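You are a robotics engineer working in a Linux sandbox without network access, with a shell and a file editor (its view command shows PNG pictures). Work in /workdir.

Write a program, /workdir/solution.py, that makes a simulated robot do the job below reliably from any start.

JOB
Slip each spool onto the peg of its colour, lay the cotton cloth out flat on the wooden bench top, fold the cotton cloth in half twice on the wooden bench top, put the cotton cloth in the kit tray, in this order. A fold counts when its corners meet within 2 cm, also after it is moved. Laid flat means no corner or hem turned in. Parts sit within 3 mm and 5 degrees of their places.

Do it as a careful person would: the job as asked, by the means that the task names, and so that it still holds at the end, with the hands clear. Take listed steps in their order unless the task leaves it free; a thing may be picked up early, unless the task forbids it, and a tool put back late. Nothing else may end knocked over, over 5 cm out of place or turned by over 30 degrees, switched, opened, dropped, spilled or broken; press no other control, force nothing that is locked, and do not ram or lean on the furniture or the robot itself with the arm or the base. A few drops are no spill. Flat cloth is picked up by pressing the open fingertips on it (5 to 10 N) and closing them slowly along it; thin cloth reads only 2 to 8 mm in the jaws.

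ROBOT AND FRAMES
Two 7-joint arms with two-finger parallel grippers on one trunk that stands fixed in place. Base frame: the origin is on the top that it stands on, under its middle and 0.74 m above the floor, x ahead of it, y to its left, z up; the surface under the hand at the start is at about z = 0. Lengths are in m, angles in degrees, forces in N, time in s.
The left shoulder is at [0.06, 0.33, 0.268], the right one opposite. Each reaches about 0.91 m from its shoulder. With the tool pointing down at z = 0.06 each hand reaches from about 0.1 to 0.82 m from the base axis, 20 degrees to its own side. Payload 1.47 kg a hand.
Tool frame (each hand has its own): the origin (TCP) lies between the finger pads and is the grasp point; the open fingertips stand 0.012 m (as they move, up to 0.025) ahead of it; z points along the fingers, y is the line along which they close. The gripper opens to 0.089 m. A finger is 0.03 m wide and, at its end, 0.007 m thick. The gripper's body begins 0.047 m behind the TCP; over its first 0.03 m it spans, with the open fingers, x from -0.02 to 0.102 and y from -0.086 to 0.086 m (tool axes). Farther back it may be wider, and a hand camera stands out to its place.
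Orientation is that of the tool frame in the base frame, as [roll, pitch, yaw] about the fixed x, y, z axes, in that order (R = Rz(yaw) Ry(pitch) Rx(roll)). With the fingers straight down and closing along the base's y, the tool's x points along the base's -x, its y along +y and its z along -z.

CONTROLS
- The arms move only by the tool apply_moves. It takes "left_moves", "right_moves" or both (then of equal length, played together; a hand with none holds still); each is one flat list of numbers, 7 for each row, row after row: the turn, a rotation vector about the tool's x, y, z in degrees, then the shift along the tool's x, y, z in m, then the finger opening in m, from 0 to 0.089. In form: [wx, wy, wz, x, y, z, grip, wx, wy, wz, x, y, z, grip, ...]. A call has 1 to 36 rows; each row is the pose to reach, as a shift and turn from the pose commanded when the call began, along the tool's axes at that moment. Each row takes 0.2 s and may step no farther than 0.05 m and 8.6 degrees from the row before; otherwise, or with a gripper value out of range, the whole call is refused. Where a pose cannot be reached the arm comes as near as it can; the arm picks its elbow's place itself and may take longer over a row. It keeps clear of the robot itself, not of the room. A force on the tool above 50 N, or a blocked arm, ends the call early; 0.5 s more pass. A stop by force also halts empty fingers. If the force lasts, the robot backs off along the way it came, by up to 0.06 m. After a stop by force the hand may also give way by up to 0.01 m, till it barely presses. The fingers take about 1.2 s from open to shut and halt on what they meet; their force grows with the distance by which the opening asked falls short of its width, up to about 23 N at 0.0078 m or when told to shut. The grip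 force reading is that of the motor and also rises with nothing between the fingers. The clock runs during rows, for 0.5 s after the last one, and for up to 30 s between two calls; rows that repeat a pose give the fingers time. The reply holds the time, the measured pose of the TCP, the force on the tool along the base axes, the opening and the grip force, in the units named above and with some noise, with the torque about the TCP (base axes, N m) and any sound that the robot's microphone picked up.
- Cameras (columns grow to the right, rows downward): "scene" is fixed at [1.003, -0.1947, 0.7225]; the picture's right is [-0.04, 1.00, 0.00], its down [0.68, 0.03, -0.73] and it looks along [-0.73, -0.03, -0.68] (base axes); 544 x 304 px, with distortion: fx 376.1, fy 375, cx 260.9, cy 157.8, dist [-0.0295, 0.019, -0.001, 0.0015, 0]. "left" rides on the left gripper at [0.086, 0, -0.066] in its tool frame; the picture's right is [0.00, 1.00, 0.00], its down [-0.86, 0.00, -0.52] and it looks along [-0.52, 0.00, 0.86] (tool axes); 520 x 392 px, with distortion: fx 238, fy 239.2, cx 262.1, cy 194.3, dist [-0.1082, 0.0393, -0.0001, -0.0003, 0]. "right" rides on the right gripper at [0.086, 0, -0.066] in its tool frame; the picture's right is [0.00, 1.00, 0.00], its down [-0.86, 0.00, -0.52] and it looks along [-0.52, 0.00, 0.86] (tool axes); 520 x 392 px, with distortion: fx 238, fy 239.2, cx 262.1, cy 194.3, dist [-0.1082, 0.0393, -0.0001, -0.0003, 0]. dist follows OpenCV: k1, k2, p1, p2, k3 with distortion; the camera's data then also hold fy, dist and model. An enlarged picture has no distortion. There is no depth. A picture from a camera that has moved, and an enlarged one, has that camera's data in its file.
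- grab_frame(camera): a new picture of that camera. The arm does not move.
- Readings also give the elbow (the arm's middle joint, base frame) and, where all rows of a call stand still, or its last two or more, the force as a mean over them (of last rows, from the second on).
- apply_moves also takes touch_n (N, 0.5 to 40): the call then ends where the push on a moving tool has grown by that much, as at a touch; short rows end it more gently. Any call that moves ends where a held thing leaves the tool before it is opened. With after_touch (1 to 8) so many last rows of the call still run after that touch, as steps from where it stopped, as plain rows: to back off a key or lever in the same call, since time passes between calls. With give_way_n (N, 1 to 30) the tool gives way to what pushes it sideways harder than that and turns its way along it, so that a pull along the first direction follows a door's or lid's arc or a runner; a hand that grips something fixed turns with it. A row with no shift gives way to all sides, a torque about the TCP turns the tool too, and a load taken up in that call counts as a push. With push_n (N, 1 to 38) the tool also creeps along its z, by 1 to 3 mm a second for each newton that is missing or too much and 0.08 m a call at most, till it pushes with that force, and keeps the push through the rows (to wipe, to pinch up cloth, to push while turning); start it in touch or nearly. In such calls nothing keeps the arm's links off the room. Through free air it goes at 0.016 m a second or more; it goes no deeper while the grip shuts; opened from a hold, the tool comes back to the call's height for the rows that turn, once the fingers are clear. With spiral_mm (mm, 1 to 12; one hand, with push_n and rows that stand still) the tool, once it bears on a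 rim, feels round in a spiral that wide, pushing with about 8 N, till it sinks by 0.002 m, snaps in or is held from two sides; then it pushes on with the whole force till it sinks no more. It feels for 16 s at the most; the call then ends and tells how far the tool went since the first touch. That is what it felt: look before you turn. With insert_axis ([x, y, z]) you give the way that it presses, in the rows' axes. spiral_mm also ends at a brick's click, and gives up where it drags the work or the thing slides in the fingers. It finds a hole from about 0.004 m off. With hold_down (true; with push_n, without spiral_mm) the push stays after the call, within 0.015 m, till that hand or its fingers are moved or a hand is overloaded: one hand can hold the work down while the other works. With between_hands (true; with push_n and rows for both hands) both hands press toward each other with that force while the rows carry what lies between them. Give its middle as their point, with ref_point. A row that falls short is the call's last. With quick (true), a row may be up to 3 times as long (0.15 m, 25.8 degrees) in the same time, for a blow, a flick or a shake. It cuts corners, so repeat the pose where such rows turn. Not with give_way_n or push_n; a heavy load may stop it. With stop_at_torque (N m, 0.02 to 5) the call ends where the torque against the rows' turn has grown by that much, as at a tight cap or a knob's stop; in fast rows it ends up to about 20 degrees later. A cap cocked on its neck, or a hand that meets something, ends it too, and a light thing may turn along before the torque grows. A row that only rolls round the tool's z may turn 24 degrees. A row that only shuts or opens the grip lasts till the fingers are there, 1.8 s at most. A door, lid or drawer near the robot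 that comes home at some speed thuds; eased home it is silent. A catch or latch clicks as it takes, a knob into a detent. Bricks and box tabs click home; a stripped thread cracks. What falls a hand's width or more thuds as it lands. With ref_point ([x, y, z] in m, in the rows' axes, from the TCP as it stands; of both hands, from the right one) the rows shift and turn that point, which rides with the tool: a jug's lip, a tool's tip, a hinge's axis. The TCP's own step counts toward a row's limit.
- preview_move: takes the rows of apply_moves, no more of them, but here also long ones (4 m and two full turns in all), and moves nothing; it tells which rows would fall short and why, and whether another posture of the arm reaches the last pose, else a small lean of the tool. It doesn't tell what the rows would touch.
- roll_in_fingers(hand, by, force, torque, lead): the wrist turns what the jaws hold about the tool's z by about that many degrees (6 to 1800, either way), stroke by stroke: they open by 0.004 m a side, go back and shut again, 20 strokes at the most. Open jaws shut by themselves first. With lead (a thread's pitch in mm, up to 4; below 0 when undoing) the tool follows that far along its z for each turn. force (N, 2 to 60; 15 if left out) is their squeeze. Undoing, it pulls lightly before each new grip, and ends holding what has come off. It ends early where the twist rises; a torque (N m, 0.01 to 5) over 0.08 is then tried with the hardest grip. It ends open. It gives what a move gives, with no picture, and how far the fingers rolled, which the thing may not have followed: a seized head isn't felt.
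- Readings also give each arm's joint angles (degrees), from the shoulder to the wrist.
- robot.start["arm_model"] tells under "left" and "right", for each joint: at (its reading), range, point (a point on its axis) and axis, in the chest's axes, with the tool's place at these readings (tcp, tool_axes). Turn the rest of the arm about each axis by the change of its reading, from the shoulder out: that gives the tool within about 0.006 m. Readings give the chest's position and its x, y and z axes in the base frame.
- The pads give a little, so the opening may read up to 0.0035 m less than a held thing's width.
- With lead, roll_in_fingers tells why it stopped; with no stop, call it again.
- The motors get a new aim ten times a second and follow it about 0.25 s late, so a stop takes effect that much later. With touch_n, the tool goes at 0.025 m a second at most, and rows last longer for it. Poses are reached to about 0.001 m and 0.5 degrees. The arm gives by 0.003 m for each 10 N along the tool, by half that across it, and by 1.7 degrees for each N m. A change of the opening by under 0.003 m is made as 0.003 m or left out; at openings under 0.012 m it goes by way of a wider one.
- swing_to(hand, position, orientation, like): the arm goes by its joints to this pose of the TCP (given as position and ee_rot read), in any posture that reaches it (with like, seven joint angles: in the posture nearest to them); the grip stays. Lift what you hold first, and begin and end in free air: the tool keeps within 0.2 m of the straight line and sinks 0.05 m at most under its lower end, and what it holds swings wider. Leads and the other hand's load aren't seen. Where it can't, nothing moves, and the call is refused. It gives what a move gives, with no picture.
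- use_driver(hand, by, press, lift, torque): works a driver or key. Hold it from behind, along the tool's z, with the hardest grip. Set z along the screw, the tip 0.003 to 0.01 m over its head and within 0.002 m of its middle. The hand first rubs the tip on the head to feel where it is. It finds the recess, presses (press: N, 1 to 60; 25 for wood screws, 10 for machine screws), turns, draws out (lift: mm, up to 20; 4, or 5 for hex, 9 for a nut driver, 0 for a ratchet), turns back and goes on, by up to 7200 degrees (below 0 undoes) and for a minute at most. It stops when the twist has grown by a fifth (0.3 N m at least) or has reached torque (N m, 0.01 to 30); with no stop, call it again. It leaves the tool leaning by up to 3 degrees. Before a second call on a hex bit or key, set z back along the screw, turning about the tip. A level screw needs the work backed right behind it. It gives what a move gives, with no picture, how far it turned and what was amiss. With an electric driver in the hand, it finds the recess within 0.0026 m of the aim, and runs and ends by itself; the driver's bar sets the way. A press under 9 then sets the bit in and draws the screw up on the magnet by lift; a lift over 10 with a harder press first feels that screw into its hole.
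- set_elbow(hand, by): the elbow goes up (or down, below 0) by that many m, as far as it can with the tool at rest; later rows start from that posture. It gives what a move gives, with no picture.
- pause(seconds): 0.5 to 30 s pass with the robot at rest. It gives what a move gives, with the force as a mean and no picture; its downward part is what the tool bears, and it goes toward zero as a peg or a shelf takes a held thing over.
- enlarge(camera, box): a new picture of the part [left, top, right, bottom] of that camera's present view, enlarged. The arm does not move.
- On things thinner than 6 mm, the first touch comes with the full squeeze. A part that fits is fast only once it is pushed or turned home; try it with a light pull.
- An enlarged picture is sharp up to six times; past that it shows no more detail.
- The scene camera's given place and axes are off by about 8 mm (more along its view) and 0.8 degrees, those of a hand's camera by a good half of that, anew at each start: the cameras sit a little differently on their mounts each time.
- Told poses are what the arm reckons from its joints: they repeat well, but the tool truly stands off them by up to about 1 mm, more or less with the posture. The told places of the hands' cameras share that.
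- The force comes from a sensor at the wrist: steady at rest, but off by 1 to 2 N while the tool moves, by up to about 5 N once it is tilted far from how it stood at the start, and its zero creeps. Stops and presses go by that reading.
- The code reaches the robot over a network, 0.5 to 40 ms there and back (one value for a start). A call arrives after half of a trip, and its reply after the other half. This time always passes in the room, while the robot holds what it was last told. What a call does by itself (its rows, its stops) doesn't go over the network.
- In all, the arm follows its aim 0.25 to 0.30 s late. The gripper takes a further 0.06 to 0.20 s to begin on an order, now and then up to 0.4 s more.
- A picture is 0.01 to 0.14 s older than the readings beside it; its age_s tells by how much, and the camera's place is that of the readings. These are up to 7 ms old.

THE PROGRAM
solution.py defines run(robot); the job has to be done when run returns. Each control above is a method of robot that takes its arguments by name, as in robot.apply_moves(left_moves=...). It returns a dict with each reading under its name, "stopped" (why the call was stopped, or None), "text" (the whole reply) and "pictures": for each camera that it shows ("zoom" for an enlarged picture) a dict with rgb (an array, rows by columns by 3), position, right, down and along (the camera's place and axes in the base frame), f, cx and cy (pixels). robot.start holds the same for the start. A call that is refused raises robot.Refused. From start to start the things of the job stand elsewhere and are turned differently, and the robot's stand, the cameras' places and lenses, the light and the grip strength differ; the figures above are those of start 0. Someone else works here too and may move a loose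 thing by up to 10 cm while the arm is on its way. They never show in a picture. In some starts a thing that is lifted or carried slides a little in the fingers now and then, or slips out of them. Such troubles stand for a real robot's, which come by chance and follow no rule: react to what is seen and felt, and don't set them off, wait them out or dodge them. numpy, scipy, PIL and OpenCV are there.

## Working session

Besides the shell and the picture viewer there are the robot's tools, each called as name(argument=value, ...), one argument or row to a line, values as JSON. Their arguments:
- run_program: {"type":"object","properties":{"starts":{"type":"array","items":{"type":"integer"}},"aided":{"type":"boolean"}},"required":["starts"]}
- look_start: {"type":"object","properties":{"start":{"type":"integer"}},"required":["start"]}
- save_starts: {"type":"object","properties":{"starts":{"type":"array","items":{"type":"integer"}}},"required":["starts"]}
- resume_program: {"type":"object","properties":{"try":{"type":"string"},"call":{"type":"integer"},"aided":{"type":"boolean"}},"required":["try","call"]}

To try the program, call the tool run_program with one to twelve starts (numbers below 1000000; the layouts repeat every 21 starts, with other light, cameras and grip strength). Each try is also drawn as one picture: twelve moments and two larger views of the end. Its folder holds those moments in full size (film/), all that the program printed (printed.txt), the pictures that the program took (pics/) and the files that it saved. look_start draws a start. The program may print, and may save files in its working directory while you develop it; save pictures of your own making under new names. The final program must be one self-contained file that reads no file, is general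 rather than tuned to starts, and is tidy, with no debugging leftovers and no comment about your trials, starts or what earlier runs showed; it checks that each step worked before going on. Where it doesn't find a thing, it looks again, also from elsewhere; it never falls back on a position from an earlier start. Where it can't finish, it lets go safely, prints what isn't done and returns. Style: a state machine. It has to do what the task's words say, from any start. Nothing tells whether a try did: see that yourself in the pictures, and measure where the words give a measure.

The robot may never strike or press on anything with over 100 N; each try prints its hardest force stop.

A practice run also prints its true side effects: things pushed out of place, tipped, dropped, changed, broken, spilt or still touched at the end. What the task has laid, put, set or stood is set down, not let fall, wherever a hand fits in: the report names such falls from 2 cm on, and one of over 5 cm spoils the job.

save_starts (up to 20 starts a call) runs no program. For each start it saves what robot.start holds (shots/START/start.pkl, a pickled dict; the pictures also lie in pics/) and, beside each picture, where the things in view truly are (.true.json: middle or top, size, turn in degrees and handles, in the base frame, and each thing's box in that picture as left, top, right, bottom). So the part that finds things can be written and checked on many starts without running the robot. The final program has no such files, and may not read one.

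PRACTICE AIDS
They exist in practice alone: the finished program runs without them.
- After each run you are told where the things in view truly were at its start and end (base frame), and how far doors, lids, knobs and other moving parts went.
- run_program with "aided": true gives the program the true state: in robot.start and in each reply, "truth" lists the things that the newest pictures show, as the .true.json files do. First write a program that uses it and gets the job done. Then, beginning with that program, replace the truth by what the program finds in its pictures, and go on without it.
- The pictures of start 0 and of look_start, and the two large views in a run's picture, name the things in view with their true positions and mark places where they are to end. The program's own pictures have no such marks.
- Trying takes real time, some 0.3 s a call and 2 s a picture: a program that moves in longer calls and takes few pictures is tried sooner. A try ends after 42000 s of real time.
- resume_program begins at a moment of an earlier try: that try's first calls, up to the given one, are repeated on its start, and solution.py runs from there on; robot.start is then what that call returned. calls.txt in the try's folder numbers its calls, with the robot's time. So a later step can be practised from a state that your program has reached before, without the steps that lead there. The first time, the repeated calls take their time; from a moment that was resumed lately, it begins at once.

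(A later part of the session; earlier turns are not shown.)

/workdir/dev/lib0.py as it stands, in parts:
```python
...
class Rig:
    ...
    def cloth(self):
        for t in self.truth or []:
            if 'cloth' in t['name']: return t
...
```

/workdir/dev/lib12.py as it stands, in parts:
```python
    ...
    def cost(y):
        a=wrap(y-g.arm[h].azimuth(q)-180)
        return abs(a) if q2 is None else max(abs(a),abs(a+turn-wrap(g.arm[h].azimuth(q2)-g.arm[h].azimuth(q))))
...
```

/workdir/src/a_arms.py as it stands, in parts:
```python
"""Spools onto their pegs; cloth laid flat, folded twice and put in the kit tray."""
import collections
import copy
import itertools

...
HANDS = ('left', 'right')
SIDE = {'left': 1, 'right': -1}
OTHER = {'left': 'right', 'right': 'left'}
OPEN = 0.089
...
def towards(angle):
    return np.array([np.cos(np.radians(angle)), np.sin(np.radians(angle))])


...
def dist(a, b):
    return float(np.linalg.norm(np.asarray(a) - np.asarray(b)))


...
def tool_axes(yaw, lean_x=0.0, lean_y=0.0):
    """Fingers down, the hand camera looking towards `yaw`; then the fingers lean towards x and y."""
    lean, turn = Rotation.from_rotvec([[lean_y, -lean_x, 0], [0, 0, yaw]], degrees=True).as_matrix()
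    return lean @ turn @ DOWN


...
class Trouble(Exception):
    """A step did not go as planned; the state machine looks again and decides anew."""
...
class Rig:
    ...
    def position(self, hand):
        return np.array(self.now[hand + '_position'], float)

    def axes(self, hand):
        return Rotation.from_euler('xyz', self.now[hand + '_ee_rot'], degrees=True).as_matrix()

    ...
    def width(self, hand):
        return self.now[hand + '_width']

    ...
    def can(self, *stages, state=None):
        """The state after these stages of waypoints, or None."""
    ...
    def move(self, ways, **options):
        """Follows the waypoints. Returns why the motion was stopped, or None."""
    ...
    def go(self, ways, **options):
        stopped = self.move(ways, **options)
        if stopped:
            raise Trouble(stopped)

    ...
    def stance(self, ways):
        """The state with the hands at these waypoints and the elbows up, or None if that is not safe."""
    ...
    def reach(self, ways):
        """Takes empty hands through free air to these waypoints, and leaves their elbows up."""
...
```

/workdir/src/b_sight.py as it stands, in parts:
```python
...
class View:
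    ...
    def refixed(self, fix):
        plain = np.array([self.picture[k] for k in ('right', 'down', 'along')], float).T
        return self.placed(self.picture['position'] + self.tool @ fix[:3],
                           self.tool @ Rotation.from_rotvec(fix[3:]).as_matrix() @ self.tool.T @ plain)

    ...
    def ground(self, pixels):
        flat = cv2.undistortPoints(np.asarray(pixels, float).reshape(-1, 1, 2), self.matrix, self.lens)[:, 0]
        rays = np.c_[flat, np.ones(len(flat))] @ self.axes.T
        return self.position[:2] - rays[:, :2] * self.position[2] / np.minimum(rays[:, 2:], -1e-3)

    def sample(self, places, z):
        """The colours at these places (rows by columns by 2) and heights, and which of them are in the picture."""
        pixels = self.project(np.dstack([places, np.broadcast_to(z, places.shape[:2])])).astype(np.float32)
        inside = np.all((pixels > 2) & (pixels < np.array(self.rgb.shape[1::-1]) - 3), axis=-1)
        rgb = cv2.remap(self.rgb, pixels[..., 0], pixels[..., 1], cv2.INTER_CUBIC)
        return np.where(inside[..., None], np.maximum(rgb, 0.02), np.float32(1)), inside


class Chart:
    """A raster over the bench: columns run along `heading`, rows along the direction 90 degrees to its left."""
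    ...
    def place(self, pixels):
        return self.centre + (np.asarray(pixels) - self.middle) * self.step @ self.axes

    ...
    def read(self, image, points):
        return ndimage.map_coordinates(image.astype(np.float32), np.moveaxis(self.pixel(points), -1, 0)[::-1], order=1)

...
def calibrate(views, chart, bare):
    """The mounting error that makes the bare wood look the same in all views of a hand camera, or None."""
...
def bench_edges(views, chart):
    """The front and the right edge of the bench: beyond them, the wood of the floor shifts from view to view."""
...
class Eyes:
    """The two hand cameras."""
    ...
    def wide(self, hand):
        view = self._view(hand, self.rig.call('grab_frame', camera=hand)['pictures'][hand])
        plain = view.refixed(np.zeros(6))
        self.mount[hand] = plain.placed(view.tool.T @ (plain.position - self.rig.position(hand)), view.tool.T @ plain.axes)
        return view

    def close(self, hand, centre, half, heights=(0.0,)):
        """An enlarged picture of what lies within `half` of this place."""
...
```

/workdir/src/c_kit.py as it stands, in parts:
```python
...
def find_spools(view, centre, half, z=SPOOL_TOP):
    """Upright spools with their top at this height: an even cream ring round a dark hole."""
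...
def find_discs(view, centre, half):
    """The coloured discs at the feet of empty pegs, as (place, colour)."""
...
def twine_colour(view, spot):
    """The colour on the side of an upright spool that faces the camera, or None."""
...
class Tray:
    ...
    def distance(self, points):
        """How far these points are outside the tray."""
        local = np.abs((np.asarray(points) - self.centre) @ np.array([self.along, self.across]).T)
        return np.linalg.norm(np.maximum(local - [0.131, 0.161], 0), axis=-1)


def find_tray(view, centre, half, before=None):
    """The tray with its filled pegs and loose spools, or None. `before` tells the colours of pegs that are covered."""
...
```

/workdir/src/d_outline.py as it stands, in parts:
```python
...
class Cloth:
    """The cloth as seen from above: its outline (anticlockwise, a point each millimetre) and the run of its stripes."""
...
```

View /workdir/start0/pics/000_scene.png

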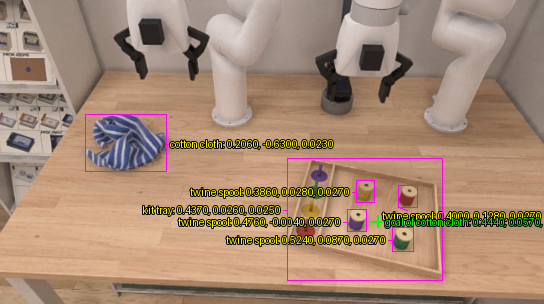

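```bash
cd /workdir; cat > src/e_bench.py <<'E'


# ---------------------------------------------------------------- the workplace

class Workplace:
    """The bench, the tray and the cloth as last seen, and the ways to look at them."""
    SURVEY = [(0.40, 0.40, 0.28, -70, 0), (0.39, 0.30, 0.42, 0, 16), (0.46, 0.18, 0.28, 70, 0), (0.50, 0.16, 0.15, 40, 0)]

    def __init__(self, rig):
        self.rig, self.eyes = rig, Eyes(rig)
        self.front = self.tray = self.cloth_at = None

    def tour(self, poses, aside=0.0):
        """Pictures from both hands at each of these mirrored poses."""
        views = {hand: [] for hand in HANDS}
        for x, y, z, turn, lean in poses:
            self.rig.reach({h: dict(p=[x + aside, (y + aside) * SIDE[h], z], yaw=180 + turn * SIDE[h], lean=(lean, 0), grip=OPEN, ease=True)
                            for h in HANDS})
            for hand in HANDS:
                views[hand].append(self.eyes.wide(hand))
        return views

    def survey(self, aside):
        """Finds the tray, the cloth and the edges of the bench, and how the hand cameras sit on their mounts."""
        views = self.tour(self.SURVEY, aside)
        self.tray = self._any_tray(views['left'] + views['right'])
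        for hand in HANDS:
            chart = Chart([0.42, 0.3 * SIDE[hand]], [0.3, 0.55], 0.002)
            fix = calibrate(views[hand], chart, self.tray.distance(chart.points) > 0.03)
            if fix is None:
                raise Trouble(f'the {hand} camera sees too little bare wood')
            self.eyes.fix[hand] = fix
            views[hand] = [view.refixed(fix) for view in views[hand]]
        self.front, self.rig.right_edge = bench_edges(views['right'], Chart([0.5, -0.5], [0.25, 0.5], 0.002))
        self.cloth_at = self._any_cloth(views['right'] + views['left'])

    def _any_tray(self, views):
        for view in views:
            tray = find_tray(view, view.middle(), 0.35, self.tray)
            if tray:
                return tray
        raise Trouble('the tray is not in view')

    def _any_cloth(self, views):
        seen = []
        for view in views:
            with contextlib.suppress(Trouble):
                seen.append(Cloth(view, view.middle(), 0.5))
        if not seen:
            raise Trouble('the cloth is not in view')
        return max(seen, key=lambda cloth: cloth.area).centre

    def room(self, points):
        """How far these points are inside the free part of the bench top."""
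        points = np.asarray(points)
        posts = [np.linalg.norm(points - post, axis=-1) - 0.075 for post in [arm.base for arm in self.rig.arm.values()] + [(0, 0)]]
        return np.min([self.front - points[..., 0], points[..., 1] - self.rig.right_edge, self.tray.distance(points) - 0.004, *posts], axis=0)

    def strain(self, hand, points, near=0.24, far=0.66):
        """How far these points are outside the ring in which the hand works easily."""
        radius = np.linalg.norm(points - self.rig.arm[hand].base, axis=-1)
        return np.maximum(near - radius, 0) + np.maximum(radius - far, 0)

    def stations(self, back, ahead, half, headings, cost):
        """Places and headings at which a strip from `back` to `ahead` lies on the free bench, the cheapest first."""
        centres = Chart([0.42, -0.15], [0.16, 0.4], 0.01).points.reshape(-1, 2)
        strip = np.array(list(itertools.product(np.linspace(back, ahead, 7), np.linspace(-half, half, 7))))
        found = []
        for heading in headings:
            room = self.room(centres[:, None] + strip @ [towards(heading), towards(heading + 90)]).min(1)
            costs = np.where(room < 0, np.inf, cost(centres, heading) + 2 * np.maximum(0.025 - room, 0))
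            for _ in range(3):
                best = costs.argmin()
                if np.isfinite(costs[best]):
                    found.append((costs[best], centres[best], heading))
                costs[np.linalg.norm(centres - centres[best], axis=1) < 0.035] = np.inf
        return [station[1:] for station in sorted(found, key=lambda station: station[0])]

    def parked(self, hand, azimuth=5):
        heading = SIDE[hand] * azimuth
        return dict(p=[*(self.rig.arm[hand].base + 0.37 * towards(heading)), 0.28], yaw=heading + 180, grip=OPEN)

    def alone(self, hand, way, *stages):
        """This waypoint together with one that parks the other hand clear of it and of the stages after it, or None."""
        for azimuth in (5, 30, 55):
            ways = {hand: way, OTHER[hand]: self.parked(OTHER[hand], azimuth)}
            state = self.rig.stance(ways)
            if state and self.rig.can(*stages, state=state):
                return ways
        return None

    def look(self, centre, half, heading=None, turn=0, hand=None, grip=OPEN):
        """A picture from above of what lies within `half` of this place, square to `heading` if that is given."""
        hand = hand or ('left' if centre[1] > 0.05 else 'right')
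        yaw = self.rig.arm[hand].azimuth(centre) + 180 + turn
        if heading is not None:
            yaw += (heading - yaw + 45) % 90 - 45
        height = np.clip(half / 0.46, 0.25, 0.53)
        for shift in (0, 0.04, -0.04, 0.08, -0.08, 0.12, -0.12, 0.16, 0.2, -0.2, 0.25):
            lean = (np.degrees(np.arctan2(shift, height)) - 17) * towards(yaw)
            tcp = [*(centre - shift * towards(yaw)), height] - tool_axes(yaw, *lean) @ self.eyes.mount[hand].position
            ways = self.alone(hand, dict(p=tcp, yaw=yaw, lean=lean, grip=grip))
            if ways:
                self.rig.reach(ways)
                return self.eyes.close(hand, centre, half)
        raise Trouble('no place to look from')

    def see_tray(self, hand=None, grip=OPEN):
        for half, turn in ((0.2, 0), (0.3, 35), (0.3, -35)):
            view = self.look(self.tray.centre, half, turn=turn, hand=hand, grip=grip)
            tray = find_tray(view, self.tray.centre, half + 0.05, self.tray)
            if tray:
                self.tray = tray
                return view
        raise Trouble('the tray is not in view')

    def see_cloth(self, half=0.25, heading=None):
        """The cloth from above; where a part of it is out of sight, from elsewhere too."""
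        seen = []
        for turn in (0, 0, 40, -40):
            view = self.look(self.cloth_at, half, heading, turn)
            try:
                seen.append(Cloth(view, self.cloth_at, half + 0.1))
            except Trouble:
                self.cloth_at = self._any_cloth(sum(self.tour(self.SURVEY[:3]).values(), []))
                continue
            self.cloth_at, half, heading = seen[-1].centre, min(half + 0.06, 0.3), None
            if not seen[-1].cut.any():
                return seen[-1]
        if not seen:
            raise Trouble('the cloth is not in view')
        return max(seen, key=lambda cloth: cloth.area)
E
cat > src/f_spools.py <<'E'


# ---------------------------------------------------------------- putting spools on pegs

class Spools:
    """Heights here are those of the middle of the finger pads."""
    LOOK, CARRY, OVER_PEG, HOLD = 0.135, 0.104, 0.09, 0.04
    SEATED = 0.06
    JAWS = 0.056

    def __init__(self, rig, place):
        self.rig, self.place, self.eyes = rig, place, place.eyes
        self.hand = min(HANDS, key=lambda h: dist(rig.arm[h].base, place.tray.centre))

    def way(self, spot, z, tilt, **more):
        """The pads over this spot, with the fingers tilted towards the arm's base."""
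        azimuth = self.rig.arm[self.hand].azimuth(spot)
        lean = -tilt * towards(azimuth)
        return dict(p=[*spot, z] - 0.012 * tool_axes(azimuth + 180, *lean)[:, 2], yaw=azimuth + 180, lean=lean, **more)

    def height(self):
        return self.rig.position(self.hand)[2] + 0.012 * self.rig.axes(self.hand)[2, 2]

    def tilt_for(self, *spots):
        """The least tilt with which the hand can go down at each of these spots in turn."""
        for tilt in range(0, 33, 4):
            state = self.rig.stance({self.hand: self.way(spots[0], self.CARRY, tilt)})
            ways = [self.way(spot, z, tilt) for spot in spots for z in (self.CARRY, self.HOLD, self.CARRY + 0.01)]
            if state and self.rig.can({self.hand: ways}, state=state):
                return tilt
        raise Trouble('a spool or its peg is out of reach')

    def holds(self):
        return self.rig.grip[self.hand] < 0.01 and 0.026 < self.rig.width(self.hand) < 0.04

    def mount(self, spot):
        """Takes the spool that stands at about this spot to the peg of its colour."""
        rig, hand = self.rig, self.hand
        rig.reach({hand: self.way(spot, self.LOOK, self.tilt_for(spot), grip=self.JAWS, ease=True)})
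        view = self.eyes.close(hand, spot, 0.035, (TRAY_FLOOR, SPOOL_TOP))
        spot = min(find_spools(view, spot, 0.035), key=lambda seen: dist(seen, spot), default=None)
        colour = None if spot is None else twine_colour(view, spot)
        if colour is None:
            raise Trouble('the spool is not where it was')
        tilt = self.tilt_for(spot, self.place.tray.pegs[colour])
        rig.go({hand: [self.way(spot, self.CARRY, tilt), self.way(spot, 0.068, tilt, step=0.02)]})
        rig.go({hand: self.way(spot, self.HOLD, tilt, step=0.005)}, touch_n=7)
        rig.move({hand: dict(grip=0.0)})
        try:
            self.deliver(colour, tilt)
        except Trouble:
            self.put_down(tilt)
            raise
        rig.move({hand: dict(grip=0.045)})
        rig.go({hand: dict(z=self.CARRY + 0.012)})

    def deliver(self, colour, tilt):
        rig, hand = self.rig, self.hand
        for _ in range(3):
            if not self.holds():
                raise Trouble('no spool in the fingers')
            peg = self.place.tray.pegs[colour]
            rig.go({hand: [dict(z=max(rig.position(hand)[2], self.CARRY + 0.012)), self.way(peg, self.CARRY, tilt)]})
            view = self.eyes.close(hand, peg, 0.04, (TRAY_FLOOR,))
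            found = [seen for seen, own in find_discs(view, peg, 0.05) if own == colour]
            if not found:
                self.place.see_tray(hand, grip=0.0)
            elif self.slip_on(found[0], tilt):
                return
        raise Trouble('the spool does not go onto its peg')

    def slip_on(self, peg, tilt):
        rig, hand = self.rig, self.hand
        rig.go({hand: [self.way(peg, self.CARRY - 0.004, tilt), dict(rows=2)]})
        for force in (3, 9):
            if self.height() > self.SEATED:
                rig.move({hand: dict(z=0.05, step=0.004)}, touch_n=force)
        if self.height() > self.SEATED and self.holds():
            rig.move({hand: dict(rows=4)}, push_n=8, spiral_mm=5, insert_axis=(-rig.axes(hand)[2]).tolist())
        if self.HOLD + 0.004 < self.height() < 0.079:
            rig.move({hand: dict(z=0.05, step=0.004)}, touch_n=6)
        return self.holds() and self.height() < self.SEATED

    def put_down(self, tilt):
        """Stands a spool that is still in the fingers on a free part of the tray's floor."""
        rig, hand, tray = self.rig, self.hand, self.place.tray
        if self.holds():
            spots = [tray.bay + 0.07 * (i * tray.along + j * tray.across) for i, j in itertools.product((-1, 0, 1), repeat=2)]
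            spots.sort(key=lambda spot: -min([dist(spot, other) for other in tray.loose], default=0))
            for spot in spots:
                ways = [dict(z=max(rig.position(hand)[2], self.CARRY + 0.012)), self.way(spot, self.CARRY, tilt)]
                if rig.can({hand: ways}, {hand: dict(z=0.045)}):
                    rig.move({hand: ways})
                    break
            rig.move({hand: dict(z=0.045, step=0.005)}, touch_n=3)
        rig.move({hand: dict(grip=self.JAWS)})
E
python3 - <<'E'
import re
p='/workdir/src/a_arms.py'; s=open(p).read()
s=s.replace("import collections\nimport copy","import collections\nimport contextlib\nimport copy"); open(p,'w').write(s)
p='/workdir/src/b_sight.py'; s=open(p).read()
s=s.replace('''    def sample(self, places, z):''','''    def middle(self):
        return self.ground([self.matrix[0, 2], 0.7 * self.matrix[1, 2]])[0]

    def sample(self, places, z):'''); open(p,'w').write(s)
E
cat dev/t_cal.py | head -40; cat dev/t4.py | head -40; ls runs/008_start1 runs/009* | head -40
```

```text
from vis import *
for d in dirs('010'):
    out=d.split('start')[-1]
    for h in ('left','right'):
        V=[load(f) for f in sorted(glob.glob(f'{d}/k*survey_?{h}.pkl'))]
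        ch=Chart([0.35,0.25*SIDE[h]],[0.32,0.45],0.002); bare=np.linalg.norm(ch.points-[0.463,0.331],axis=-1)>0.21
        t=time.time(); fix,n=calibrate(V,ch,bare); out+=f' | {h} {np.round(fix[:3]*1000,1)} {np.round(np.degrees(fix[3:]),2)} n={n} {time.time()-t:.1f}s'
        if h=='left':
            for fx in (fix*0,fix):
                E=[]
                for v in V:
                    v2=v.fixed(fx)
                    for s in [[0.507,0.232],[0.514,0.332],[0.38,0.264],[0.422,0.358]]:
                        c=Chart(s,0.02,0.0005); rgb,_=c.draw(v2,0.048); g=blur(rgb.mean(-1),3); m=np.linalg.norm(c.points-s,axis=-1)
                        r=blur(g,14)-g; r[m>0.012]=-99; p=c.points[np.unravel_index(r.argmax(),r.shape)]
                        wgt=np.clip(r-0.5*r.max(),0,None)*(np.linalg.norm(c.points-p,axis=-1)<0.006); E.append((c.points*wgt[...,None]).sum((0,1))/wgt.sum()-s)
                out+=' err %.1f'%(1000*np.median(np.linalg.norm(E,axis=1)))
    print(out)
from vis import *
class R:
    start=pickle.load(open('/workdir/shots/1/start.pkl','rb'))
g=Rig(R); g.right_edge=-0.5
def arms_gap(st):
    b={h:g.arm[h].balls(q,p[6]) for h,(p,q) in st.items()}; Rr=Arm.RADII; D=np.linalg.norm(b['left'][:,None]-b['right'],axis=2)-Rr[:,None]-Rr
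    return D[:14].min(),D[:,:14].min(),D[14:,14:].min()
for c in ([0.40,-0.05],[0.42,-0.15],[0.35,-0.15],[0.40,-0.28]):
  for sp in ((3,11),(11,3)):
    out=[]
    for phi in range(0,181,15):
        d=towards(phi); st={}
        for h,s in zip(HANDS,sp):
            pose=np.array([*(c+SIDE[h]*d*0.0565),0.025,phi+180*(h=='left'),*(-SIDE[h]*s*d),0.089]); st[h]=pose,g.posture(h,pose)
        out.append('  -- ' if any(q is None for _,q in st.values()) else '%3d/%d'%(1000*min(arms_gap(st)[:2]),1000*arms_gap(st)[2]))
    print(c,sp,*out)
print(g.arm['left'].low,g.arm['left'].high)
runs/008_start1:
calls.txt
film
film.png
k003_tray_left.pkl
k004_tray_zleft.pkl
k006_heap_right.pkl
k007_heap_zright.pkl
k016_hang_scene.pkl
k018_down_left.pkl
k021_lay1_right.pkl
k022_lay1_zright.pkl
log.txt
pics
printed.txt
solution.py

runs/009_start2:
calls.txt
film
film.png
log.txt
pics
printed.txt
solution.py

runs/009_start3:
calls.txt
film
film.png
log.txt
pics
printed.txt
solution.py
```

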